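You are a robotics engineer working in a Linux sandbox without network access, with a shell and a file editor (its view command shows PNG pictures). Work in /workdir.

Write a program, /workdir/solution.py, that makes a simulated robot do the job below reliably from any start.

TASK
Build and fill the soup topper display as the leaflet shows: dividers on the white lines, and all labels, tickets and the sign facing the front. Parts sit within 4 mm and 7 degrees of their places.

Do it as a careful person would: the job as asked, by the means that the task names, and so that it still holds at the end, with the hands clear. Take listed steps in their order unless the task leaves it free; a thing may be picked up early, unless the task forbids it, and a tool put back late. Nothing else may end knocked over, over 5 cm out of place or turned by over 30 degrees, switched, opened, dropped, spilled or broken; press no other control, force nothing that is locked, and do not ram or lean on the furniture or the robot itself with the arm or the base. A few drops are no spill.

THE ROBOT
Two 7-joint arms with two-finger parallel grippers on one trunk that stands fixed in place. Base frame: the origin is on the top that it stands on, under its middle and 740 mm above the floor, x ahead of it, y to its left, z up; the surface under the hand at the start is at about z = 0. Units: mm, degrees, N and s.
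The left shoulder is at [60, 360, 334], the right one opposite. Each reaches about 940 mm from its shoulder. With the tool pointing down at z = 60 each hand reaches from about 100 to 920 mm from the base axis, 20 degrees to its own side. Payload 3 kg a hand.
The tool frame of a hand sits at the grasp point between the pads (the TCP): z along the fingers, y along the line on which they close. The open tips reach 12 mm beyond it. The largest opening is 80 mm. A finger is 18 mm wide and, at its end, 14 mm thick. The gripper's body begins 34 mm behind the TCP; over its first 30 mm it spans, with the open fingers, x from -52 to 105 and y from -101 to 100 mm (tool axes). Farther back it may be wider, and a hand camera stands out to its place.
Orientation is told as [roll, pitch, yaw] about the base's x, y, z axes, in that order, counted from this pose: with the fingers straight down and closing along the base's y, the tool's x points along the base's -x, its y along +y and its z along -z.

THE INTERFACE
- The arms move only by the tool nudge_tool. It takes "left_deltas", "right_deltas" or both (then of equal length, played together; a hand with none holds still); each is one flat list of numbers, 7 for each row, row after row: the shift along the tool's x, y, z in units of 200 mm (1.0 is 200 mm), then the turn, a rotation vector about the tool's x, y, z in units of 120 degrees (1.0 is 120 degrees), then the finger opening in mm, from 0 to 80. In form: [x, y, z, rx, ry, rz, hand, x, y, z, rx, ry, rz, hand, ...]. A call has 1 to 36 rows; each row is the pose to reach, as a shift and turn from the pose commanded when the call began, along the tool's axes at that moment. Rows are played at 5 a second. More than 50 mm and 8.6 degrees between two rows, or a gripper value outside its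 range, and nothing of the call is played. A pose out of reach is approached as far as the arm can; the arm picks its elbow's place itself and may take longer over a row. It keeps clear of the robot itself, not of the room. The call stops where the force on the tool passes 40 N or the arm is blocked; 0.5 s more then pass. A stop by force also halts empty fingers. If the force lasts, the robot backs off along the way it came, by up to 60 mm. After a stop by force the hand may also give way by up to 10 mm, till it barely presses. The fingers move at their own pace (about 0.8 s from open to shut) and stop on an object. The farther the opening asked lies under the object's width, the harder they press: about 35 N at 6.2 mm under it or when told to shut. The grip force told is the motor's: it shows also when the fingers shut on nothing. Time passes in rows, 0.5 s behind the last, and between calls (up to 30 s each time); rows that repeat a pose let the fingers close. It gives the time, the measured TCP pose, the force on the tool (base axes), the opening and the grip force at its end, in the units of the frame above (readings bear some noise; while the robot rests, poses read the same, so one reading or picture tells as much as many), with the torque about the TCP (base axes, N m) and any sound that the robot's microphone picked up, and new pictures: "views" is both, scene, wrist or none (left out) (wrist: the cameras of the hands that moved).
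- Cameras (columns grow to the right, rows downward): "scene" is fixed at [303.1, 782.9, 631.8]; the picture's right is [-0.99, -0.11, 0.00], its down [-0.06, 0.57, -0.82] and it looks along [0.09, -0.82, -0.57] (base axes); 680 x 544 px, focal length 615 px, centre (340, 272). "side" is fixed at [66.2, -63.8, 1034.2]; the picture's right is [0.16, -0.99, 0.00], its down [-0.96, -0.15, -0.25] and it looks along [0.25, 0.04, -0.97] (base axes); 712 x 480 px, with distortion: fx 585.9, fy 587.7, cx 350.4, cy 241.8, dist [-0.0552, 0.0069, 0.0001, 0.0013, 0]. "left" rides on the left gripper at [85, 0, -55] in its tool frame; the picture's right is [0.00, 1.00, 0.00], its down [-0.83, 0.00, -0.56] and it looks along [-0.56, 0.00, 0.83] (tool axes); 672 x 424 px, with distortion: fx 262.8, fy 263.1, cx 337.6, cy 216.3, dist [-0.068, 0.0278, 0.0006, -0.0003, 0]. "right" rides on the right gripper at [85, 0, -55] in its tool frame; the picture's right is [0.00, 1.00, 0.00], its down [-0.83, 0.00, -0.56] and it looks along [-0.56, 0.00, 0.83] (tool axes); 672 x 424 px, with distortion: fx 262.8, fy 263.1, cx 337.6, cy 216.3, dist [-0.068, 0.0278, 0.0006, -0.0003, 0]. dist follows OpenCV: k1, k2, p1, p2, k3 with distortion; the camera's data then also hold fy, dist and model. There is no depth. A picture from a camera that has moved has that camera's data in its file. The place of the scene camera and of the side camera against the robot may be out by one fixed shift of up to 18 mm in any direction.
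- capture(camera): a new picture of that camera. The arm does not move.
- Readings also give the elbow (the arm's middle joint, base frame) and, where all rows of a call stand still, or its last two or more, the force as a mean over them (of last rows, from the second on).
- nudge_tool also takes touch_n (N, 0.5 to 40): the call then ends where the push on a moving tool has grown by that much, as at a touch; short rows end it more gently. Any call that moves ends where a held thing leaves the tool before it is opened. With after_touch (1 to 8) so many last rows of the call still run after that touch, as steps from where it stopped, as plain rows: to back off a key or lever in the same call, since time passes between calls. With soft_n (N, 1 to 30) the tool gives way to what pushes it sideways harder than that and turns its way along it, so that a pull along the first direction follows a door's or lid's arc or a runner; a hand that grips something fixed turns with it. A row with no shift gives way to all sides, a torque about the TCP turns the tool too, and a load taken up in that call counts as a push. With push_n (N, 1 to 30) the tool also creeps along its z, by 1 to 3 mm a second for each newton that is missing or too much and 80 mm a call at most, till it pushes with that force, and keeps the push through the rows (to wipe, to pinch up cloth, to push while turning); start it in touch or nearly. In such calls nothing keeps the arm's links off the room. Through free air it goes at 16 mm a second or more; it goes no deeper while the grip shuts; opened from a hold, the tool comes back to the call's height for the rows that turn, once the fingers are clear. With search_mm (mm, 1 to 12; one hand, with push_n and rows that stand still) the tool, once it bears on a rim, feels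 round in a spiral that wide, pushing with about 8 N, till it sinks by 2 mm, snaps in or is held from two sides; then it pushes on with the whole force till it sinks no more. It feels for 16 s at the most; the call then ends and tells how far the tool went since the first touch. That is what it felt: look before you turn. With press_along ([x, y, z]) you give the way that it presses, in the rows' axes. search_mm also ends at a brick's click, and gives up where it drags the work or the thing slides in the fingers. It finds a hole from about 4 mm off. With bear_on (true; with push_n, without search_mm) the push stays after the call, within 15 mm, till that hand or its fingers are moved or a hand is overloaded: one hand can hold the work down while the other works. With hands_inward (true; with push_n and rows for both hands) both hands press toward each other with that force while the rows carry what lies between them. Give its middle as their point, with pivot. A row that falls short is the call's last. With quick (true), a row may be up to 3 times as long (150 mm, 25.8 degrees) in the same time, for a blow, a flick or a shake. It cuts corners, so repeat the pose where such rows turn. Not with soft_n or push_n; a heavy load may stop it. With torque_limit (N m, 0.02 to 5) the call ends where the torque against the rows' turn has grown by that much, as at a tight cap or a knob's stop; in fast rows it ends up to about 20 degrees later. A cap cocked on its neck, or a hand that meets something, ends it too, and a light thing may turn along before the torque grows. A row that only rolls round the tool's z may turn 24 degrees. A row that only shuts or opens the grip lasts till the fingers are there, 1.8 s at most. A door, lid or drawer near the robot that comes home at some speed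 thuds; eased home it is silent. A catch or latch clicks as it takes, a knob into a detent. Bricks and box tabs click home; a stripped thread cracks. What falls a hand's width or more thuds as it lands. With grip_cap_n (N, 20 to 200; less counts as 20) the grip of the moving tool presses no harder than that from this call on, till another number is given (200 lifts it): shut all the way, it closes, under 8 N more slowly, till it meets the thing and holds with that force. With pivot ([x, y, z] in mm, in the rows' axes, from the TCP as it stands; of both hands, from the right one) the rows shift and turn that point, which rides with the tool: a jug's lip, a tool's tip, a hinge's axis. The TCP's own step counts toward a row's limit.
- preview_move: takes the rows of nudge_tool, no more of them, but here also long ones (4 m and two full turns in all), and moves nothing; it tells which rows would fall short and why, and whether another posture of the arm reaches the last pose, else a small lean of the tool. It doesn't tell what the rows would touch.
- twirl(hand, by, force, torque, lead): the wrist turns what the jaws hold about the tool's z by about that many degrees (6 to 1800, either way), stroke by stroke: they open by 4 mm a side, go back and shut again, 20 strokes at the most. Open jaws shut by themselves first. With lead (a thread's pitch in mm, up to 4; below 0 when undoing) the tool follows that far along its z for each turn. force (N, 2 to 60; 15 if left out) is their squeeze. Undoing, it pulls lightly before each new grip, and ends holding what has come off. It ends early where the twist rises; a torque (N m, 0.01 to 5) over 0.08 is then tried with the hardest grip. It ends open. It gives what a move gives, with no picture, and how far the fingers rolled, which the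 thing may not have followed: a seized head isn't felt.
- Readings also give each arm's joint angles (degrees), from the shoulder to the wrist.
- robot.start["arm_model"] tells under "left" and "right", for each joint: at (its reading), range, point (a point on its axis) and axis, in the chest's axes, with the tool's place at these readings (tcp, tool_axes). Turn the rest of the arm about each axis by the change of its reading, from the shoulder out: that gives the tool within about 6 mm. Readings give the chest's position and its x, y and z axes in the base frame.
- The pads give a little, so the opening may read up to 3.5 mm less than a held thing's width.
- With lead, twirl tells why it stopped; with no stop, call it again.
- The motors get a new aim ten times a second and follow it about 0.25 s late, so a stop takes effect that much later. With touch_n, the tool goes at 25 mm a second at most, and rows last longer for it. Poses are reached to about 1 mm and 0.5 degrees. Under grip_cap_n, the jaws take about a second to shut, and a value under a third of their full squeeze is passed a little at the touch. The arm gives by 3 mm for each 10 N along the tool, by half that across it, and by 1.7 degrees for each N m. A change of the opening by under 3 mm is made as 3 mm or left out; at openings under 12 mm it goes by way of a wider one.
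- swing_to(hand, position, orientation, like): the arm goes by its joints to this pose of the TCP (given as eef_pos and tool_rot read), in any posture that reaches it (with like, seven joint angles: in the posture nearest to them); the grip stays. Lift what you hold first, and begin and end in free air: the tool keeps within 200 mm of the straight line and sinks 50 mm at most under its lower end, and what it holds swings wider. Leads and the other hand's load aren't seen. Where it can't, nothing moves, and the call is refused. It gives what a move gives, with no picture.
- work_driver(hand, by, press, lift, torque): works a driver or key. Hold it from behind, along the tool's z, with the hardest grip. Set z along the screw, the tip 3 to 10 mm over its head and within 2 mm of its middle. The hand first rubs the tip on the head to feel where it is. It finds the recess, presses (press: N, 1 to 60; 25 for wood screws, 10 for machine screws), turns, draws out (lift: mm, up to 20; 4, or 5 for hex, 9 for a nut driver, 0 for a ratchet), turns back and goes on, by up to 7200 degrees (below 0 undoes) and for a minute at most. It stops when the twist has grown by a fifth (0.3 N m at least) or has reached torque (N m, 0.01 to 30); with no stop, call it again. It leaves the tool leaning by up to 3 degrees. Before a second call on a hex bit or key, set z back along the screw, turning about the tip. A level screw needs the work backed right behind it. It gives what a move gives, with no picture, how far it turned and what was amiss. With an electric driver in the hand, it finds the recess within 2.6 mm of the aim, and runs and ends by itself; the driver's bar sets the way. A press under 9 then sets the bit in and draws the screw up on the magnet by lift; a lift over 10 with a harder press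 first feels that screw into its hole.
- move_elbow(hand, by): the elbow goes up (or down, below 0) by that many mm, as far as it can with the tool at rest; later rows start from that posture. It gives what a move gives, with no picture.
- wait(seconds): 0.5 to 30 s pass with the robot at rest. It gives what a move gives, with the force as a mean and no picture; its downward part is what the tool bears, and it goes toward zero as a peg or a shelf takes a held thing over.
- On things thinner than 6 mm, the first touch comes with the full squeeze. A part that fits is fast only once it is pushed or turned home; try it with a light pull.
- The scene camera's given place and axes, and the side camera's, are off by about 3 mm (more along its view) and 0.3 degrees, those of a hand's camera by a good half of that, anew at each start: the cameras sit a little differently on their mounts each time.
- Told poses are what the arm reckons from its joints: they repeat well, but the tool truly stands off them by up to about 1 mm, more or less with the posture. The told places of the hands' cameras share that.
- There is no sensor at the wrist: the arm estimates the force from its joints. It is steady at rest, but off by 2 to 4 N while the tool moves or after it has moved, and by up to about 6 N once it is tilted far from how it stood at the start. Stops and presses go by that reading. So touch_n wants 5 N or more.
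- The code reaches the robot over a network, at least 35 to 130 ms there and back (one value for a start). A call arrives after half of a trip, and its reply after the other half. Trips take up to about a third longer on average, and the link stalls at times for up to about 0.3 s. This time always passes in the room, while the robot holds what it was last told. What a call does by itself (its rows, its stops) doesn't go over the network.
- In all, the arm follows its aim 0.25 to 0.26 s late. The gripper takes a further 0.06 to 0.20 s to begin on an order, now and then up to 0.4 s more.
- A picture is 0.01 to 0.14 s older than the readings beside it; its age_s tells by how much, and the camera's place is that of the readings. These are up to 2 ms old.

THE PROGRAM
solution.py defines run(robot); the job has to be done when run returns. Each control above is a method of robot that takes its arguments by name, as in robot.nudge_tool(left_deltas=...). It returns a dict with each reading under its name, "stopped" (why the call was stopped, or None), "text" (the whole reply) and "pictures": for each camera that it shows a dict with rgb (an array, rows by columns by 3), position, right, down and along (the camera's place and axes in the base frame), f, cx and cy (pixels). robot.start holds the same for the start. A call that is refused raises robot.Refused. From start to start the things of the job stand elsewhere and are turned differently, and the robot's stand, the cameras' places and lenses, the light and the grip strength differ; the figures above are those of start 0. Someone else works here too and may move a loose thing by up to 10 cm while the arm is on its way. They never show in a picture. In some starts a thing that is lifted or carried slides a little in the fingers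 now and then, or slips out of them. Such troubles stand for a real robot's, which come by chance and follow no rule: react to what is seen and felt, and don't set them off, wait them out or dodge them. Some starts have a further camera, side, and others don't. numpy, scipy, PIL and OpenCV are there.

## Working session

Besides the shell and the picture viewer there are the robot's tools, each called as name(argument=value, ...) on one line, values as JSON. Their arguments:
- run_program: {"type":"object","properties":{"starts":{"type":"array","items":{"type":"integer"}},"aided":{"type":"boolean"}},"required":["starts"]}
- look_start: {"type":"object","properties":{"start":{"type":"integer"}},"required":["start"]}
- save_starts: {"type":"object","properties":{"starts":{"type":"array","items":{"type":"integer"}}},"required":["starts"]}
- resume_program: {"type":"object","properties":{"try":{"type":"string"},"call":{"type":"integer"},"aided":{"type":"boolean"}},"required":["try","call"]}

Start 0 reads:
time_s: 0.0
left_eef_pos: [585.2, 316.0, 336.7]
left_tool_rot: [0.0, 0.0, 0.0]
left_ft_force: [0.0, 0.0, 0.0]
left_ft_torque: [0.0, 0.0, 0.0]
left_grip_width: 79.9
left_grasp_force: 0.1
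left_joint angles: [3.0, -3.7, 1.7, 122.2, 0.1, 61.4, 4.7]
left_elbow: [122.0, 354.0, 654.9]
right_eef_pos: [593.3, -299.1, 337.1]
right_tool_rot: [0.0, 0.0, 0.0]
right_ft_force: [0.0, 0.0, 0.0]
right_ft_torque: [0.0, 0.0, 0.0]
right_grip_width: 79.9
right_grasp_force: 0.0
right_joint angles: [3.7, -2.1, 2.8, 120.2, 0.1, 61.8, 6.4]
right_elbow: [131.2, -351.2, 653.0]
chest position: [-0.0, 0.1, 334.0]
chest axes: [[1.0, 0.0, 0.0], [0.0, 1.0, 0.0], [0.0, 0.0, 1.0]]
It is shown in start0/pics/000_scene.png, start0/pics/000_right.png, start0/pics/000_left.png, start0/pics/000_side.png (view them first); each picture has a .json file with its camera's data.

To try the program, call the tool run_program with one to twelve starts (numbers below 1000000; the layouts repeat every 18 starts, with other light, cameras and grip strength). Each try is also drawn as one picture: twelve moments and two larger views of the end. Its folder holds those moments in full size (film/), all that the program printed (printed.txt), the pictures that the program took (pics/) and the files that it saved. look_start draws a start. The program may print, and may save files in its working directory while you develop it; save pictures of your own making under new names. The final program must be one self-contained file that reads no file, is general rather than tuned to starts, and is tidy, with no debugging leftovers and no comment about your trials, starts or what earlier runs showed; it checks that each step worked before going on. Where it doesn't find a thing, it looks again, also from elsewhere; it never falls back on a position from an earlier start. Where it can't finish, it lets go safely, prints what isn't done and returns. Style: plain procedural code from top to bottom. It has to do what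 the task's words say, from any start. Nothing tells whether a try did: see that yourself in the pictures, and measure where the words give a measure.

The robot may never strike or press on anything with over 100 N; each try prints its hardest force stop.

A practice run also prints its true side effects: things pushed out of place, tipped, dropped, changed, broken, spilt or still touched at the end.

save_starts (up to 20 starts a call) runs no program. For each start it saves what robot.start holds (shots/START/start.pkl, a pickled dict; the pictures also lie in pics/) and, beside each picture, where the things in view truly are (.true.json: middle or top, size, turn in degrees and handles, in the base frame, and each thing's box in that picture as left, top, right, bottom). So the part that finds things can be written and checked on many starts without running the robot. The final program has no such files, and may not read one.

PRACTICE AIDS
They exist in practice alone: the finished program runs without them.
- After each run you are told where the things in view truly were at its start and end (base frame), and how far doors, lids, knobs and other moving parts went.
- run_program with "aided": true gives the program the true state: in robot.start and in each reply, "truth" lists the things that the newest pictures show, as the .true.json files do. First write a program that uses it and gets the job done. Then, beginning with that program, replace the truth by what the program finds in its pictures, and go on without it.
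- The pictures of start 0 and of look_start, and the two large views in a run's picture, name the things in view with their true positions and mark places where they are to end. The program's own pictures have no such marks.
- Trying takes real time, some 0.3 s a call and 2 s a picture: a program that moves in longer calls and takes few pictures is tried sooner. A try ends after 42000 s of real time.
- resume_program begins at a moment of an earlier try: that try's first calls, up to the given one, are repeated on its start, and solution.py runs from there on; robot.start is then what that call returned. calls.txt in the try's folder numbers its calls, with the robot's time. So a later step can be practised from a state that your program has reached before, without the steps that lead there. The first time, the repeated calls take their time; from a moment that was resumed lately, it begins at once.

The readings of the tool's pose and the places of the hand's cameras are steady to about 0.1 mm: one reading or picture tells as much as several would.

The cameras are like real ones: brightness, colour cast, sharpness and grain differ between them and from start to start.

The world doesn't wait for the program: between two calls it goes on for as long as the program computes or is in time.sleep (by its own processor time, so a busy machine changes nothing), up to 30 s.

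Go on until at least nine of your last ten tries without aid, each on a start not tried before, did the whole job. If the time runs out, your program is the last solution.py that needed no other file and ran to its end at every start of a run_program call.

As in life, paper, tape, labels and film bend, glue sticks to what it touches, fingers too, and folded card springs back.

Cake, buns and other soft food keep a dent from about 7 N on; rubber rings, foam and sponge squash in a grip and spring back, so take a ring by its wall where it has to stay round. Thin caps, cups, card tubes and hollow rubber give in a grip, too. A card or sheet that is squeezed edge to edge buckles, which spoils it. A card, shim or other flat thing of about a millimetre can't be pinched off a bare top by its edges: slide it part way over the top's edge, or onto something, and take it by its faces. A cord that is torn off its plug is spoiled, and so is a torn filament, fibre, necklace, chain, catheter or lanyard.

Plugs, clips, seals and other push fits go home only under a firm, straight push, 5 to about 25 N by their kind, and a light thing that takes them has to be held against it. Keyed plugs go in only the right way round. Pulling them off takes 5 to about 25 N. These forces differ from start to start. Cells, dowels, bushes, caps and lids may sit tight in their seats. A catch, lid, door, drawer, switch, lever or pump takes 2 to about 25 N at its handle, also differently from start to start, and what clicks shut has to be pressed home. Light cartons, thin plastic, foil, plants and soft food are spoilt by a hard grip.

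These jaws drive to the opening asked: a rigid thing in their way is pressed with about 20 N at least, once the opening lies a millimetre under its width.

```bash
cd /workdir; ls -laR . | head -50; for f in start0/pics/*.json; do echo $f; cat $f; echo; done; nproc; free -g; python3 -c "import cv2, numpy, scipy; print(cv2.__version__, numpy.__version__, scipy.__version__)"
```

```text
.:
total 16
drwxr-xr-x  4 agent agent 4096 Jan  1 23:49 .
drwxr-xr-x 22 root  root  4096 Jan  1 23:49 ..
drwxr-xr-x  2 agent agent 4096 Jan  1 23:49 pics
drwxr-xr-x  3 agent agent 4096 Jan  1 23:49 start0

./pics:
total 8
drwxr-xr-x 2 agent agent 4096 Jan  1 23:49 .
drwxr-xr-x 4 agent agent 4096 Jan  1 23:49 ..

./start0:
total 12
drwxr-xr-x 3 agent agent 4096 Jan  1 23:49 .
drwxr-xr-x 4 agent agent 4096 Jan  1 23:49 ..
drwxr-xr-x 2 agent agent 4096 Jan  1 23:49 pics

./start0/pics:
total 1804
drwxr-xr-x 2 agent agent   4096 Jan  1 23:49 .
drwxr-xr-x 3 agent agent   4096 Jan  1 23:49 ..
-rw-r--r-- 1 agent agent    269 Jan  1  1970 000_left.json
-rw-r--r-- 1 agent agent 295612 Jan  1  1970 000_left.png
-rw-r--r-- 1 agent agent    272 Jan  1  1970 000_right.json
-rw-r--r-- 1 agent agent 404815 Jan  1  1970 000_right.png
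-rw-r--r-- 1 agent agent    196 Jan  1  1970 000_scene.json
-rw-r--r-- 1 agent agent 616243 Jan  1  1970 000_scene.png
-rw-r--r-- 1 agent agent    272 Jan  1  1970 000_side.json
-rw-r--r-- 1 agent agent 496661 Jan  1  1970 000_side.png
start0/pics/000_left.json
{"position": [500.1, 315.4, 391.7], "right": [0.0003, 1.0, 0.0011], "down": [0.8264, -0.001, 0.5631], "along": [0.5631, 0.0007, -0.8264], "f": 262.8, "cx": 337.6, "cy": 216.3, "fy": 263.1, "dist": [-0.068, 0.0278, 0.0006, -0.0003, 0], "model": "radial", "age_s": 0.051}
start0/pics/000_right.json
{"position": [509.2, -300.3, 391.7], "right": [-0.0005, 1.0, 0.0011], "down": [0.8268, -0.0001, 0.5626], "along": [0.5626, 0.0012, -0.8268], "f": 262.8, "cx": 337.6, "cy": 216.3, "fy": 263.1, "dist": [-0.068, 0.0278, 0.0006, -0.0003, 0], "model": "radial", "age_s": 0.053}
start0/pics/000_scene.json
{"position": [303.1, 782.9, 631.8], "right": [-0.9935, -0.1141, 0.0], "down": [-0.0649, 0.5651, -0.8224], "along": [0.0938, -0.8171, -0.5689], "f": 615.3, "cx": 340.0, "cy": 272.0, "age_s": 0.043}
start0/pics/000_side.json
{"position": [66.2, -63.8, 1034.2], "right": [0.1584, -0.9874, 0.0], "down": [-0.9558, -0.1533, -0.2508], "along": [0.2476, 0.0397, -0.968], "f": 585.9, "cx": 350.4, "cy": 241.8, "fy": 587.7, "dist": [-0.0552, 0.0069, 0.0001, 0.0013, 0], "model": "radial", "age_s": 0.034}
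2
               total        used        free      shared  buff/cache   available
Mem:               3           0           3           0           0           3
Swap:              0           0           0
4.12.0 2.3.5 1.16.1
```

View /workdir/start0/pics/000_scene.png

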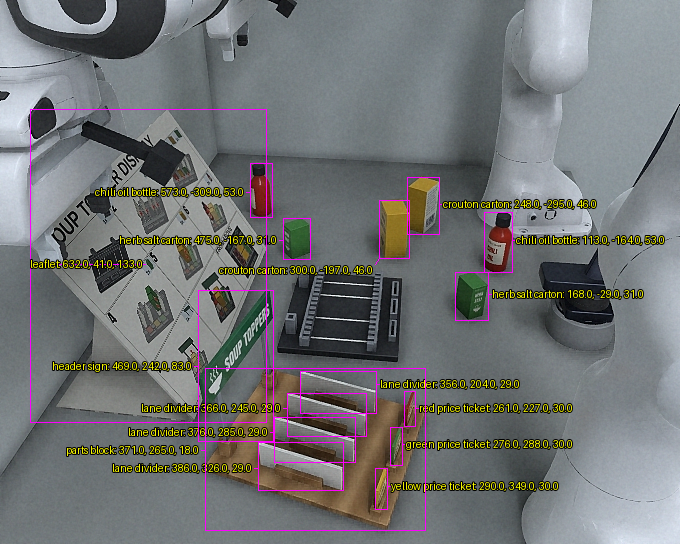

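View /workdir/start0/pics/000_side.png

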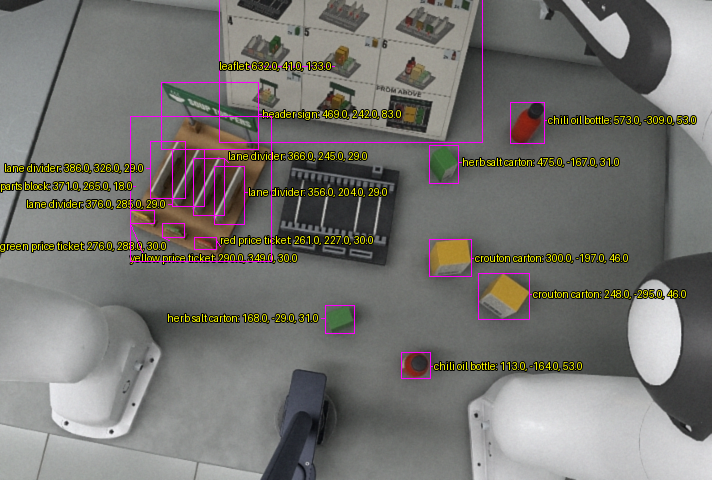

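View /workdir/start0/pics/000_left.png

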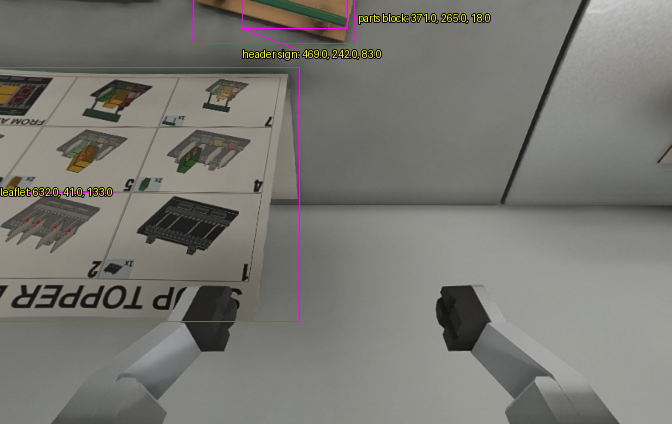

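View /workdir/start0/pics/000_right.png

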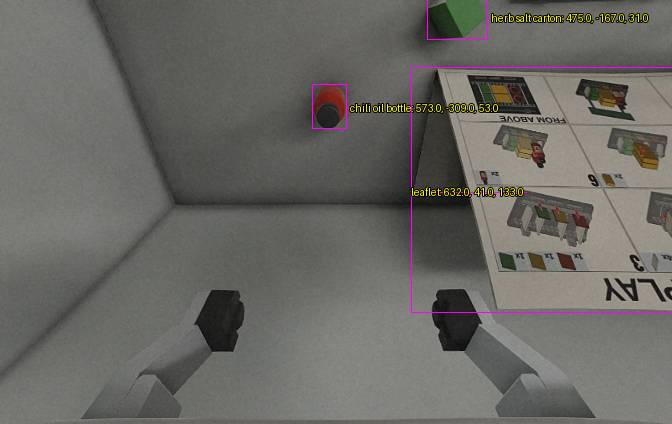

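save_starts(starts=[0,1,2,3,4,5,6,7,8,9,10,11,12,13,14,15,16,17])

```text
shots/0: start.pkl, pics/000_scene.true.json, pics/000_right.true.json, pics/000_left.true.json, pics/000_side.true.json
shots/1: start.pkl, pics/000_scene.true.json, pics/000_right.true.json, pics/000_left.true.json, pics/000_side.true.json
shots/2: start.pkl, pics/000_scene.true.json, pics/000_right.true.json, pics/000_left.true.json, pics/000_side.true.json
shots/3: start.pkl, pics/000_scene.true.json, pics/000_right.true.json, pics/000_left.true.json, pics/000_side.true.json
shots/4: start.pkl, pics/000_scene.true.json, pics/000_right.true.json, pics/000_left.true.json, pics/000_side.true.json
shots/5: start.pkl, pics/000_scene.true.json, pics/000_right.true.json, pics/000_left.true.json, pics/000_side.true.json
shots/6: start.pkl, pics/000_scene.true.json, pics/000_right.true.json, pics/000_left.true.json, pics/000_side.true.json
shots/7: start.pkl, pics/000_scene.true.json, pics/000_right.true.json, pics/000_left.true.json, pics/000_side.true.json
shots/8: start.pkl, pics/000_scene.true.json, pics/000_right.true.json, pics/000_left.true.json, pics/000_side.true.json
shots/9: start.pkl, pics/000_scene.true.json, pics/000_right.true.json, pics/000_left.true.json, pics/000_side.true.json
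shots/10: start.pkl, pics/000_scene.true.json, pics/000_right.true.json, pics/000_left.true.json, pics/000_side.true.json
shots/11: start.pkl, pics/000_scene.true.json, pics/000_right.true.json, pics/000_left.true.json, pics/000_side.true.json
shots/12: start.pkl, pics/000_scene.true.json, pics/000_right.true.json, pics/000_left.true.json, pics/000_side.true.json
shots/13: start.pkl, pics/000_scene.true.json, pics/000_right.true.json, pics/000_left.true.json, pics/000_side.true.json
shots/14: start.pkl, pics/000_scene.true.json, pics/000_right.true.json, pics/000_left.true.json, pics/000_side.true.json
shots/15: start.pkl, pics/000_scene.true.json, pics/000_right.true.json, pics/000_left.true.json, pics/000_side.true.json
shots/16: start.pkl, pics/000_scene.true.json, pics/000_right.true.json, pics/000_left.true.json, pics/000_side.true.json
shots/17: start.pkl, pics/000_scene.true.json, pics/000_right.true.json, pics/000_left.true.json, pics/000_side.true.json
```

```bash
cd /workdir; ls -R shots/0 shots/1; cat shots/0/pics/000_scene.true.json; echo; python3 -c "
import pickle
d=pickle.load(open('shots/0/start.pkl','rb'))
for k,v in d.items():
    if k=='pictures':
        for c,p in v.items(): print(c,{a:(b.shape if hasattr(b,'shape') else b) for a,b in p.items()})
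    else: print(k,v)
"
```

```text
shots/0:
pics
start.pkl

shots/0/pics:
000_left.json
000_left.png
000_left.true.json
000_right.json
000_right.png
000_right.true.json
000_scene.json
000_scene.png
000_scene.true.json
000_side.json
000_side.png
000_side.true.json

shots/1:
pics
start.pkl

shots/1/pics:
000_left.json
000_left.png
000_left.true.json
000_right.json
000_right.png
000_right.true.json
000_scene.json
000_scene.png
000_scene.true.json
000_side.json
000_side.png
000_side.true.json
{"time_s": 0.0, "things": [{"name": "lane divider", "centre": [386.0, 326.0, 29.0], "size": [4.0, 104.0, 38.0], "yaw": -103.0, "tilt": 0, "foot_top_z": [10.0, 48.0], "box": [258, 442, 343, 490]}, {"name": "lane divider", "centre": [376.0, 285.0, 29.0], "size": [4.0, 104.0, 38.0], "yaw": -103.0, "tilt": 0, "foot_top_z": [10.0, 48.0], "box": [274, 417, 355, 462]}, {"name": "lane divider", "centre": [366.0, 245.0, 29.0], "size": [4.0, 104.0, 38.0], "yaw": -103.0, "tilt": 0, "foot_top_z": [10.0, 48.0], "box": [287, 393, 366, 436]}, {"name": "lane divider", "centre": [356.0, 204.0, 29.0], "size": [4.0, 104.0, 38.0], "yaw": -103.0, "tilt": 0, "foot_top_z": [10.0, 48.0], "box": [300, 371, 376, 413]}, {"name": "header sign", "centre": [469.0, 242.0, 83.0], "size": [170.0, 6.0, 146.0], "yaw": -103.0, "tilt": 2, "foot_top_z": [10.0, 156.0], "box": [198, 290, 273, 441]}, {"name": "herb salt carton", "centre": [168.0, -29.0, 31.0], "size": [28.0, 40.0, 62.0], "yaw": -150.0, "tilt": 0, "foot_top_z": [0.0, 62.0], "box": [455, 272, 488, 320]}, {"name": "herb salt carton", "centre": [475.0, -167.0, 31.0], "size": [28.0, 40.0, 62.0], "yaw": 131.0, "tilt": 0, "foot_top_z": [0.0, 62.0], "box": [283, 218, 310, 259]}, {"name": "green price ticket", "centre": [276.0, 288.0, 30.0], "size": [32.0, 3.0, 40.0],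 "yaw": -103.0, "tilt": 0, "foot_top_z": [10.0, 50.0], "box": [390, 427, 402, 465]}, {"name": "crouton carton", "centre": [248.0, -295.0, 46.0], "size": [52.0, 40.0, 92.0], "yaw": 62.0, "tilt": 0, "foot_top_z": [0.0, 92.0], "box": [407, 177, 439, 234]}, {"name": "crouton carton", "centre": [300.0, -197.0, 46.0], "size": [52.0, 40.0, 92.0], "yaw": 105.0, "tilt": 0, "foot_top_z": [0.0, 92.0], "box": [379, 200, 409, 258]}, {"name": "yellow price ticket", "centre": [290.0, 349.0, 30.0], "size": [32.0, 3.0, 40.0], "yaw": -103.0, "tilt": 0, "foot_top_z": [10.0, 50.0], "box": [375, 468, 387, 509]}, {"name": "chili oil bottle", "centre": [573.0, -309.0, 53.0], "size": [40.0, 40.0, 106.0], "yaw": 93.0, "tilt": 0, "foot_top_z": [0.0, 106.0], "box": [250, 163, 272, 217]}, {"name": "chili oil bottle", "centre": [113.0, -164.0, 53.0], "size": [40.0, 40.0, 106.0], "yaw": 137.0, "tilt": 0, "foot_top_z": [0.0, 106.0], "box": [484, 212, 512, 272]}, {"name": "red price ticket", "centre": [261.0, 227.0, 30.0], "size": [32.0, 3.0, 40.0], "yaw": -103.0, "tilt": 0, "foot_top_z": [10.0, 50.0], "box": [404, 391, 415, 426]}, {"name": "leaflet", "centre": [632.0, 41.0, 133.0], "size": [420.0, 193.0, 265.0], "yaw": -91.0, "tilt": 0, "foot_top_z": [0.0, 265.0], "box": [30, 109, 266, 422]}, {"name": "parts block", "centre": [371.0, 265.0, 18.0], "size": [180.0, 230.0, 36.0], "yaw": -103.0, "tilt": 0, "foot_top_z": [0.0, 36.0], "box": [205, 368, 425, 530]}]}
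stopped None
text time_s: 0.0
left_eef_pos: [585.2, 316.0, 336.7]
left_tool_rot: [0.0, 0.0, 0.0]
left_ft_force: [0.0, 0.0, 0.0]
left_ft_torque: [0.0, 0.0, 0.0]
left_grip_width: 79.9
left_grasp_force: 0.1
left_joint angles: [3.0, -3.7, 1.7, 122.2, 0.1, 61.4, 4.7]
left_elbow: [122.0, 354.0, 654.9]
right_eef_pos: [593.3, -299.1, 337.1]
right_tool_rot: [0.0, 0.0, 0.0]
right_ft_force: [0.0, 0.0, 0.0]
right_ft_torque: [0.0, 0.0, 0.0]
right_grip_width: 79.9
right_grasp_force: 0.0
right_joint angles: [3.7, -2.1, 2.8, 120.2, 0.1, 61.8, 6.4]
right_elbow: [131.2, -351.2, 653.0]
chest position: [-0.0, 0.1, 334.0]
chest axes: [[1.0, 0.0, 0.0], [0.0, 1.0, 0.0], [0.0, 0.0, 1.0]]
time_s 0.0
left_eef_pos [585.2, 316.0, 336.7]
left_tool_rot [0.0, 0.0, 0.0]
left_ft_force [0.0, 0.0, 0.0]
left_ft_torque [0.0, 0.0, 0.0]
left_grip_width 79.9
left_grasp_force 0.1
left_joint angles [3.0, -3.7, 1.7, 122.2, 0.1, 61.4, 4.7]
left_elbow [122.0, 354.0, 654.9]
right_eef_pos [593.3, -299.1, 337.1]
right_tool_rot [0.0, 0.0, 0.0]
right_ft_force [0.0, 0.0, 0.0]
right_ft_torque [0.0, 0.0, 0.0]
right_grip_width 79.9
right_grasp_force 0.0
right_joint angles [3.7, -2.1, 2.8, 120.2, 0.1, 61.8, 6.4]
right_elbow [131.2, -351.2, 653.0]
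chest position [-0.0, 0.1, 334.0]
chest axes [[1.0, 0.0, 0.0], [0.0, 1.0, 0.0], [0.0, 0.0, 1.0]]
scene {'position': (3,), 'right': (3,), 'down': (3,), 'along': (3,), 'f': 615.3, 'cx': 340.0, 'cy': 272.0, 'age_s': 0.043, 'rgb': (544, 680, 3)}
right {'position': (3,), 'right': (3,), 'down': (3,), 'along': (3,), 'f': 262.8, 'cx': 337.6, 'cy': 216.3, 'fy': 263.1, 'dist': (5,), 'model': 'radial', 'age_s': 0.053, 'rgb': (424, 672, 3)}
left {'position': (3,), 'right': (3,), 'down': (3,), 'along': (3,), 'f': 262.8, 'cx': 337.6, 'cy': 216.3, 'fy': 263.1, 'dist': (5,), 'model': 'radial', 'age_s': 0.051, 'rgb': (424, 672, 3)}
side {'position': (3,), 'right': (3,), 'down': (3,), 'along': (3,), 'f': 585.9, 'cx': 350.4, 'cy': 241.8, 'fy': 587.7, 'dist': (5,), 'model': 'radial', 'age_s': 0.034, 'rgb': (480, 712, 3)}
arm_model {'left': {'at': [3.04, -3.68, 1.7, 122.2, 0.12, 61.44, 4.66], 'range': [[-164.0, 164.0], [-99.0, 99.0], [-164.0, 164.0], [6.0, 174.0], [-164.0, 164.0], [-33.0, 179.0], [-209.0, 119.0]], 'point': [[60.0, 360.0, 0.0], [60.0, 360.0, 0.0], [39.8, 361.1, 315.4], [121.8, 354.3, 320.7], [497.3, 323.3, 209.8], [497.3, 323.3, 209.8], [585.1, 316.1, 102.8]], 'axis': [[0.0, 0.0, -1.0], [0.0531, 0.9986, 0.0], [0.0641, -0.0034, -0.9979], [0.0827, 0.9966, 0.0019], [-0.8757, 0.0718, 0.4775], [0.0817, 0.9967, 0.0001], [-0.0006, 0.0, 1.0]], 'slides': [False, False, False, False, False, False, False], 'tcp': [585.1, 316.1, 2.8], 'tool_axes': [[-1.0, 0.0005, -0.0006], [0.0005, 1.0, 0.0], [0.0006, 0.0, -1.0]]}, 'right': {'at': [3.71, -2.05, 2.76, 120.23, 0.12, 61.81, 6.41], 'range': [[-164.0, 164.0], [-99.0, 99.0], [-164.0, 164.0], [6.0, 174.0], [-164.0, 164.0], [-33.0, 179.0], [-209.0, 119.0]], 'point': [[60.0, -360.0, 0.0], [60.0, -360.0, 0.0], [48.7, -360.7, 315.8], [130.6, -351.4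, 318.8], [505.7, -309.1, 210.2], [505.7, -309.1, 210.2], [593.1, -299.2, 103.2]], 'axis': [[0.0, 0.0, 1.0], [-0.0647, 0.9979, 0.0], [-0.0357, -0.0023, 0.9994], [-0.1127, 0.9936, -0.0017], [0.8759, 0.0985, -0.4723], [-0.1117, 0.9937, 0.0001], [0.0001, 0.0002, -1.0]], 'slides': [False, False, False, False, False, False, False], 'tcp': [593.2, -299.2, 3.2], 'tool_axes': [[-1.0, 0.0, -0.0001], [0.0, 1.0, 0.0002], [0.0001, 0.0002, -1.0]]}}
```

```bash
cd /workdir; mkdir -p dev view; cat > dev/mont.py <<'E'
import pickle, numpy as np, cv2, sys
def load(s): return pickle.load(open(f'/workdir/shots/{s}/start.pkl','rb'))
if __name__=='__main__':
    for k in range(3):
        tiles=[]
        for s in range(6*k,6*k+6):
            d=load(s); im=d['pictures']['scene']['rgb'][:,:,::-1].copy()
            im=cv2.resize(im,(640,500)); cv2.putText(im,str(s),(10,30),0,1,(0,255,255),2); tiles.append(im)
        cv2.imwrite(f'/workdir/view/scene{k}.png',np.vstack([np.hstack(tiles[:3]),np.hstack(tiles[3:])]))
    for s in range(18):
        d=load(s)
        print(s,{c:(p['rgb'].shape[:2],np.round(p['position']).tolist(),p['f']) for c,p in d['pictures'].items()}, d['chest position'], d['arm_model']['left']['point'][0], d['arm_model']['right']['point'][0], d['left_tool_rot'])
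E
python3 dev/mont.py
```

```text
0 {'scene': ((544, 680), [303.0, 783.0, 632.0], 615.3), 'right': ((424, 672), [509.0, -300.0, 392.0], 262.8), 'left': ((424, 672), [500.0, 315.0, 392.0], 262.8), 'side': ((480, 712), [66.0, -64.0, 1034.0], 585.9)} [-0.0, 0.1, 334.0] [60.0, 360.0, 0.0] [60.0, -360.0, 0.0] [0.0, 0.0, 0.0]
1 {'scene': ((544, 680), [58.0, 999.0, 786.0], 747.3), 'right': ((424, 672), [448.0, -322.0, 311.0], 262.8), 'left': ((424, 672), [507.0, 160.0, 348.0], 262.8), 'side': ((480, 712), [15.0, -111.0, 978.0], 615.6)} [-0.1, -0.1, 333.8] [60.0, 360.0, 0.0] [60.0, -360.0, 0.0] [0.0, 0.0, 0.0]
2 {'scene': ((544, 680), [-77.0, 737.0, 1225.0], 747.3), 'right': ((424, 672), [507.0, -258.0, 326.0], 262.8), 'left': ((424, 672), [518.0, 249.0, 344.0], 262.8), 'side': ((480, 712), [23.0, -52.0, 1102.0], 569.4)} [-0.0, -0.0, 334.1] [60.0, 360.0, 0.0] [60.0, -360.0, 0.0] [-0.1, 0.2, -0.1]
3 {'scene': ((544, 680), [189.0, 708.0, 660.0], 560.0), 'right': ((424, 672), [373.0, -325.0, 359.0], 262.8), 'left': ((424, 672), [564.0, 171.0, 307.0], 262.8), 'side': ((480, 712), [240.0, 29.0, 1068.0], 415.3)} [0.1, -0.0, 333.9] [60.0, 360.0, 0.0] [60.0, -360.0, 0.0] [0.0, 0.0, 0.1]
4 {'scene': ((544, 680), [29.0, 732.0, 528.0], 666.1), 'right': ((424, 672), [433.0, -205.0, 297.0], 262.8), 'left': ((424, 672), [560.0, 256.0, 403.0], 262.8), 'side': ((480, 712), [360.0, -212.0, 1414.0], 595.5)} [-0.1, -0.0, 334.0] [60.0, 360.0, 0.0] [60.0, -360.0, 0.0] [0.0, 0.0, 0.1]
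5 {'scene': ((544, 680), [238.0, 709.0, 652.0], 618.2), 'right': ((424, 672), [474.0, -342.0, 343.0], 262.8), 'left': ((424, 672), [497.0, 97.0, 371.0], 262.8), 'side': ((480, 712), [-83.0, 109.0, 1029.0], 510.8)} [-0.0, 0.2, 333.8] [60.0, 360.0, 0.0] [60.0, -360.0, 0.0] [0.0, 0.0, 0.0]
6 {'scene': ((544, 680), [396.0, 1143.0, 1194.0], 747.3), 'right': ((424, 672), [385.0, -398.0, 370.0], 262.8), 'left': ((424, 672), [498.0, 38.0, 321.0], 262.8), 'side': ((480, 712), [15.0, 3.0, 1001.0], 510.0)} [-0.0, -0.2, 334.0] [60.0, 360.0, 0.0] [60.0, -360.0, 0.0] [0.0, 0.0, 0.0]
7 {'scene': ((544, 680), [-289.0, 909.0, 1422.0], 747.3), 'right': ((424, 672), [376.0, -302.0, 362.0], 262.8), 'left': ((424, 672), [498.0, 174.0, 310.0], 262.8), 'side': ((480, 712), [29.0, -73.0, 1023.0], 471.3)} [-0.1, 0.0, 334.0] [60.0, 360.0, 0.0] [60.0, -360.0, 0.0] [0.0, 0.0, 0.1]
8 {'scene': ((544, 680), [189.0, 723.0, 619.0], 620.5), 'right': ((424, 672), [427.0, -181.0, 322.0], 262.8), 'left': ((424, 672), [449.0, 304.0, 398.0], 262.8), 'side': ((480, 712), [62.0, 51.0, 1026.0], 582.5)} [0.0, -0.0, 334.1] [60.0, 360.0, 0.0] [60.0, -360.0, 0.0] [0.0, 0.0, 0.0]
9 {'scene': ((544, 680), [462.0, 1113.0, 1426.0], 747.3), 'right': ((424, 672), [514.0, -205.0, 378.0], 262.8), 'left': ((424, 672), [415.0, 151.0, 384.0], 262.8), 'side': ((480, 712), [-41.0, -29.0, 1080.0], 523.0)} [0.0, 0.1, 334.0] [60.0, 360.0, 0.0] [60.0, -360.0, 0.0] [0.0, 0.0, 0.0]
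10 {'scene': ((544, 680), [231.0, 651.0, 715.0], 535.6), 'right': ((424, 672), [436.0, -404.0, 387.0], 262.8), 'left': ((424, 672), [477.0, 105.0, 376.0], 262.8), 'side': ((480, 712), [13.0, -25.0, 1020.0], 615.4)} [0.0, -0.0, 334.0] [60.0, 360.0, 0.0] [60.0, -360.0, 0.0] [0.0, 0.0, 0.1]
11 {'scene': ((544, 680), [149.0, 742.0, 714.0], 715.4), 'right': ((424, 672), [430.0, -171.0, 341.0], 262.8), 'left': ((424, 672), [507.0, 317.0, 298.0], 262.8), 'side': ((480, 712), [-65.0, -43.0, 1113.0], 483.6)} [-0.0, -0.2, 334.0] [60.0, 360.0, 0.0] [60.0, -360.0, 0.0] [0.0, 0.0, 0.0]
12 {'scene': ((544, 680), [144.0, 692.0, 678.0], 573.2), 'right': ((424, 672), [552.0, -264.0, 318.0], 262.8), 'left': ((424, 672), [482.0, 171.0, 377.0], 262.8), 'side': ((480, 712), [152.0, 56.0, 1051.0], 465.3)} [-0.2, 0.2, 334.2] [60.0, 360.0, 0.0] [60.0, -360.0, 0.0] [-0.1, 0.0, 0.1]
13 {'scene': ((544, 680), [139.0, 812.0, 514.0], 683.8), 'right': ((424, 672), [367.0, -317.0, 297.0], 262.8), 'left': ((424, 672), [554.0, 191.0, 294.0], 262.8), 'side': ((480, 712), [247.0, 25.0, 1072.0], 598.6)} [-0.0, 0.0, 334.0] [60.0, 360.0, 0.0] [60.0, -360.0, 0.0] [0.0, 0.0, 0.1]
14 {'scene': ((544, 680), [299.0, 771.0, 630.0], 553.8), 'right': ((424, 672), [451.0, -232.0, 328.0], 262.8), 'left': ((424, 672), [435.0, 170.0, 360.0], 262.8), 'side': ((480, 712), [97.0, -41.0, 1057.0], 601.5)} [-0.0, -0.0, 333.9] [60.0, 360.0, 0.0] [60.0, -360.0, 0.0] [0.1, 0.0, 0.0]
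15 {'scene': ((544, 680), [265.0, 671.0, 678.0], 658.5), 'right': ((424, 672), [489.0, -361.0, 295.0], 262.8), 'left': ((424, 672), [400.0, -10.0, 334.0], 262.8), 'side': ((480, 712), [-15.0, 138.0, 1036.0], 385.9)} [-0.0, -0.0, 333.9] [60.0, 360.0, 0.0] [60.0, -360.0, 0.0] [-0.1, 0.0, 0.0]
16 {'scene': ((544, 680), [674.0, 627.0, 1185.0], 747.3), 'right': ((424, 672), [451.0, -333.0, 306.0], 262.8), 'left': ((424, 672), [542.0, 177.0, 326.0], 262.8), 'side': ((480, 712), [116.0, 63.0, 1074.0], 558.2)} [0.1, -0.0, 334.0] [60.0, 360.0, 0.0] [60.0, -360.0, 0.0] [0.0, 0.0, -0.1]
17 {'scene': ((544, 680), [-89.0, -1.0, 877.0], 269.3), 'right': ((424, 672), [424.0, -183.0, 324.0], 262.8), 'left': ((424, 672), [469.0, 287.0, 350.0], 262.8), 'side': ((480, 712), [348.0, -116.0, 1432.0], 594.3)} [0.0, 0.1, 334.1] [60.0, 360.0, 0.0] [60.0, -360.0, 0.0] [0.0, 0.1, 0.0]
```

```bash
cd /workdir; python3 -c "
import json,glob
for s in range(18):
    T={}
    for f in glob.glob(f'shots/{s}/pics/*.true.json'):
        for t in json.load(open(f))['things']:
            T[(t['name'],tuple(t['centre']))]=t
    print('---',s)
    print('; '.join(f\"{k[0].split()[0]}{'T' if 'ticket' in k[0] else ''} {int(k[1][0])},{int(k[1][1])},{int(k[1][2])} y{int(t['yaw'])}\"+(f\" t{t['tilt']}\" if t['tilt'] else '') for k,t in sorted(T.items())))
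    print({k[0]:t['size'] for k,t in T.items()} if s<2 else '')
"
```

```text
--- 0
chili 113,-164,53 y137; chili 573,-309,53 y93; crouton 248,-295,46 y62; crouton 300,-197,46 y105; greenT 276,288,30 y-103; header 469,242,83 y-103 t2; herb 168,-29,31 y-150; herb 475,-167,31 y131; lane 356,204,29 y-103; lane 366,245,29 y-103; lane 376,285,29 y-103; lane 386,326,29 y-103; leaflet 632,41,133 y-91; parts 371,265,18 y-103; redT 261,227,30 y-103; yellowT 290,349,30 y-103
{'lane divider': [4.0, 104.0, 38.0], 'header sign': [170.0, 6.0, 146.0], 'herb salt carton': [28.0, 40.0, 62.0], 'green price ticket': [32.0, 3.0, 40.0], 'crouton carton': [52.0, 40.0, 92.0], 'yellow price ticket': [32.0, 3.0, 40.0], 'chili oil bottle': [40.0, 40.0, 106.0], 'red price ticket': [32.0, 3.0, 40.0], 'leaflet': [420.0, 193.0, 265.0], 'parts block': [180.0, 230.0, 36.0]}
--- 1
chili 460,-203,53 y155; chili 555,-295,53 y-112; crouton 362,-148,46 y70; crouton 459,-331,46 y-45; display 418,8,20 y-90; greenT 259,258,30 y-95; header 457,240,83 y-95 t2; herb 257,-46,31 y2; herb 459,-130,31 y4; lane 351,186,29 y-95; lane 355,228,29 y-95; lane 359,270,29 y-95; lane 363,312,29 y-95; leaflet 645,-5,133 y-96; redT 253,195,30 y-95; yellowT 265,321,30 y-95
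{'lane divider': [4.0, 104.0, 38.0], 'header sign': [170.0, 6.0, 146.0], 'herb salt carton': [28.0, 40.0, 62.0], 'green price ticket': [32.0, 3.0, 40.0], 'crouton carton': [52.0, 40.0, 92.0], 'yellow price ticket': [32.0, 3.0, 40.0], 'chili oil bottle': [40.0, 40.0, 106.0], 'red price ticket': [32.0, 3.0, 40.0], 'leaflet': [420.0, 193.0, 265.0], 'display base': [200.0, 180.0, 40.0]}
--- 2
chili 319,-335,53 y-77; chili 421,-335,53 y-172; crouton 199,-235,46 y144; crouton 367,-137,46 y-167; greenT 241,243,30 y-56; header 407,352,83 y-56 t2; herb 211,-137,31 y-152; herb 575,-325,31 y-23; lane 288,349,29 y-56; lane 311,314,29 y-56; lane 335,279,29 y-56; lane 358,244,29 y-56; leaflet 593,35,133 y-88; parts 323,297,18 y-56; redT 276,190,30 y-56; yellowT 206,295,30 y-56

--- 3
chili 408,-356,53 y51; chili 470,-189,53 y-67; crouton 244,-11,46 y-135; crouton 578,-325,46 y-1; display 418,8,20 y-90; greenT 182,256,30 y-97; header 379,233,83 y-97 t2; herb 201,103,31 y-92; herb 276,-152,31 y-47; lane 272,182,29 y-97; lane 277,224,29 y-97; lane 281,265,29 y-97; lane 286,307,29 y-97; leaflet 652,128,133 y-89; redT 174,193,30 y-97; yellowT 189,318,30 y-97

--- 4
chili 275,41,53 y2; chili 392,-223,53 y13; crouton 306,-343,46 y135; display 418,8,20 y-90; greenT 213,252,30 y-94; header 411,239,83 y-94 t2; herb 399,-321,31 y-29; herb 514,-332,31 y-87; lane 306,183,29 y-94; lane 309,225,29 y-94; lane 312,267,29 y-94; lane 315,309,29 y-94; leaflet 641,103,133 y-87; redT 209,190,30 y-94; yellowT 217,315,30 y-94

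--- 5
chili 317,-190,53 y106; chili 401,-399,53 y138; crouton 105,-223,46 y158; crouton 320,-485,46 y-130; display 368,-42,20 y-90; greenT 237,206,30 y-64; header 416,292,83 y-64 t2; herb 226,-106,31 y-129; herb 327,-287,31 y-123; lane 298,305,29 y-64; lane 316,267,29 y-64; lane 335,229,29 y-64; lane 353,192,29 y-64; leaflet 613,-151,133 y-96; redT 265,149,30 y-64; yellowT 210,262,30 y-64

--- 6
chili 344,-319,53 y-36; chili 349,-192,53 y6; crouton 169,-227,46 y-100; crouton 486,-361,46 y-52; display 368,-42,20 y-90; greenT 246,176,30 y-91; header 444,172,83 y-91 t2; herb 316,-421,31 y174; herb 467,-278,31 y-153; lane 342,111,29 y-91; lane 343,153,29 y-91; lane 344,195,29 y-91; lane 345,237,29 y-91; leaflet 585,32,133 y-88; redT 244,114,30 y-91; yellowT 247,239,30 y-91

--- 7
chili 314,-168,53 y-114; chili 460,-260,53 y49; crouton 246,-68,46 y-108; crouton 313,-281,46 y171; greenT 304,261,30 y-103; header 497,217,83 y-103 t2; herb 213,-276,31 y73; herb 544,-177,31 y-97; lane 386,178,29 y-103; lane 395,219,29 y-103; lane 404,260,29 y-103; lane 414,301,29 y-103; leaflet 667,87,133 y-88; parts 400,239,18 y-103; redT 290,200,30 y-103; yellowT 318,323,30 y-103

--- 8
chili 193,-46,53 y179; chili 220,-383,53 y93; crouton 256,-169,46 y-173; crouton 340,-185,46 y-153; display 418,8,20 y-90; greenT 237,291,30 y-103; header 431,245,83 y-103 t2; herb 381,-397,31 y-125; herb 529,-282,31 y124; lane 319,207,29 y-103; lane 328,248,29 y-103; lane 338,289,29 y-103; lane 347,330,29 y-103; leaflet 674,64,133 y-93; redT 223,229,30 y-103; yellowT 252,352,30 y-103

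--- 9
chili 204,-286,53 y34; chili 425,-249,53 y89; crouton 422,-418,46 y-27; crouton 573,-341,46 y-158; display 418,8,20 y-90; greenT 292,260,30 y-70; header 478,329,83 y-70 t2; herb 161,-27,31 y-150; herb 300,-163,31 y-73; lane 362,353,29 y-70; lane 377,313,29 y-70; lane 391,274,29 y-70; lane 406,235,29 y-70; leaflet 678,-10,133 y-91; redT 314,201,30 y-70; yellowT 270,319,30 y-70

--- 10
chili 181,-135,53 y-1; chili 510,-355,53 y77; crouton 302,-422,46 y-140; crouton 388,-243,46 y57; display 368,-42,20 y-90; greenT 202,225,30 y-75; header 393,275,83 y-75 t2; herb 430,-320,31 y39; herb 460,-244,31 y-140; lane 280,310,29 y-75; lane 291,270,29 y-75; lane 302,229,29 y-75; lane 312,189,29 y-75; leaflet 608,16,133 y-86; redT 218,164,30 y-75; yellowT 185,286,30 y-75

--- 11
chili 159,-41,53 y-42; chili 434,-460,53 y-167; crouton 295,-196,46 y-70; crouton 387,-224,46 y106; display 368,-42,20 y-90; greenT 212,238,30 y-83; header 409,263,83 y-83 t2; herb 112,-232,31 y145; herb 229,1,31 y130; lane 301,313,29 y-83; lane 307,271,29 y-83; lane 312,230,29 y-83; lane 317,188,29 y-83; leaflet 617,-30,133 y-89; redT 220,175,30 y-83; yellowT 204,300,30 y-83

--- 12
chili 412,-381,53 y-140; chili 661,-313,53 y-36; crouton 235,-347,46 y-105; crouton 455,-278,46 y-158; display 418,8,20 y-90; greenT 264,298,30 y-103; header 457,252,83 y-103 t2; herb 317,-165,31 y18; herb 430,-139,31 y-145; lane 345,214,29 y-103; lane 355,255,29 y-103; lane 365,295,29 y-103; lane 374,336,29 y-103; leaflet 668,16,133 y-88; redT 250,237,30 y-103; yellowT 279,359,30 y-103

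--- 13
chili 292,-217,53 y58; chili 374,-218,53 y111; crouton 247,-138,46 y22; crouton 553,-286,46 y-26; greenT 227,259,30 y-81; header 423,289,83 y-81 t2; herb 167,-133,31 y-88; herb 336,-330,31 y93; lane 315,336,29 y-81; lane 321,294,29 y-81; lane 327,253,29 y-81; lane 334,211,29 y-81; leaflet 612,20,133 y-95; parts 324,274,18 y-81; redT 237,196,30 y-81; yellowT 218,321,30 y-81

--- 14
chili 218,-217,53 y-35; chili 359,-138,53 y32; crouton 405,-369,46 y-119; crouton 417,-246,46 y167; display 368,58,20 y-90; greenT 184,336,30 y-109; header 372,272,83 y-109 t2; herb 279,-108,31 y36; herb 317,-211,31 y-108; lane 257,245,29 y-109; lane 270,285,29 y-109; lane 284,325,29 y-109; lane 297,364,29 y-109; leaflet 619,91,133 y-87; redT 164,276,30 y-109; yellowT 204,396,30 y-109

--- 15
chili 186,-252,53 y149; chili 346,-243,53 y-119; crouton 79,-106,46 y-136; crouton 81,-238,46 y-12; display 268,-42,20 y-90; greenT 89,164,30 y-88; header 287,171,83 y-88 t2; herb 223,-401,31 y121; herb 402,-366,31 y-86; lane 185,230,29 y-88; lane 186,188,29 y-88; lane 188,146,29 y-88; lane 189,104,29 y-88; leaflet 510,25,133 y-97; redT 91,101,30 y-88; yellowT 87,227,30 y-88

--- 16
chili 221,-314,53 y120; chili 455,-258,53 y129; crouton 250,-98,46 y12; crouton 510,-402,46 y176; greenT 286,233,30 y-80; header 481,267,83 y-80 t2; herb 205,-215,31 y159; herb 529,-196,31 y-57; lane 372,312,29 y-80; lane 379,271,29 y-80; lane 386,229,29 y-80; lane 393,188,29 y-80; leaflet 675,12,133 y-93; parts 382,250,18 y-80; redT 297,171,30 y-80; yellowT 275,295,30 y-80

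--- 17
chili 283,23,53 y9; chili 394,-303,53 y-99; crouton 327,-438,46 y119; crouton 345,-188,46 y-163; display 418,8,20 y-90; greenT 217,315,30 y-107; header 406,255,83 y-107 t2; herb 211,-99,31 y65; herb 283,-77,31 y64; lane 291,225,29 y-107; lane 304,265,29 y-107; lane 317,305,29 y-107; lane 329,345,29 y-107; leaflet 652,-125,133 y-84; redT 198,255,30 y-107; yellowT 236,375,30 y-107
```

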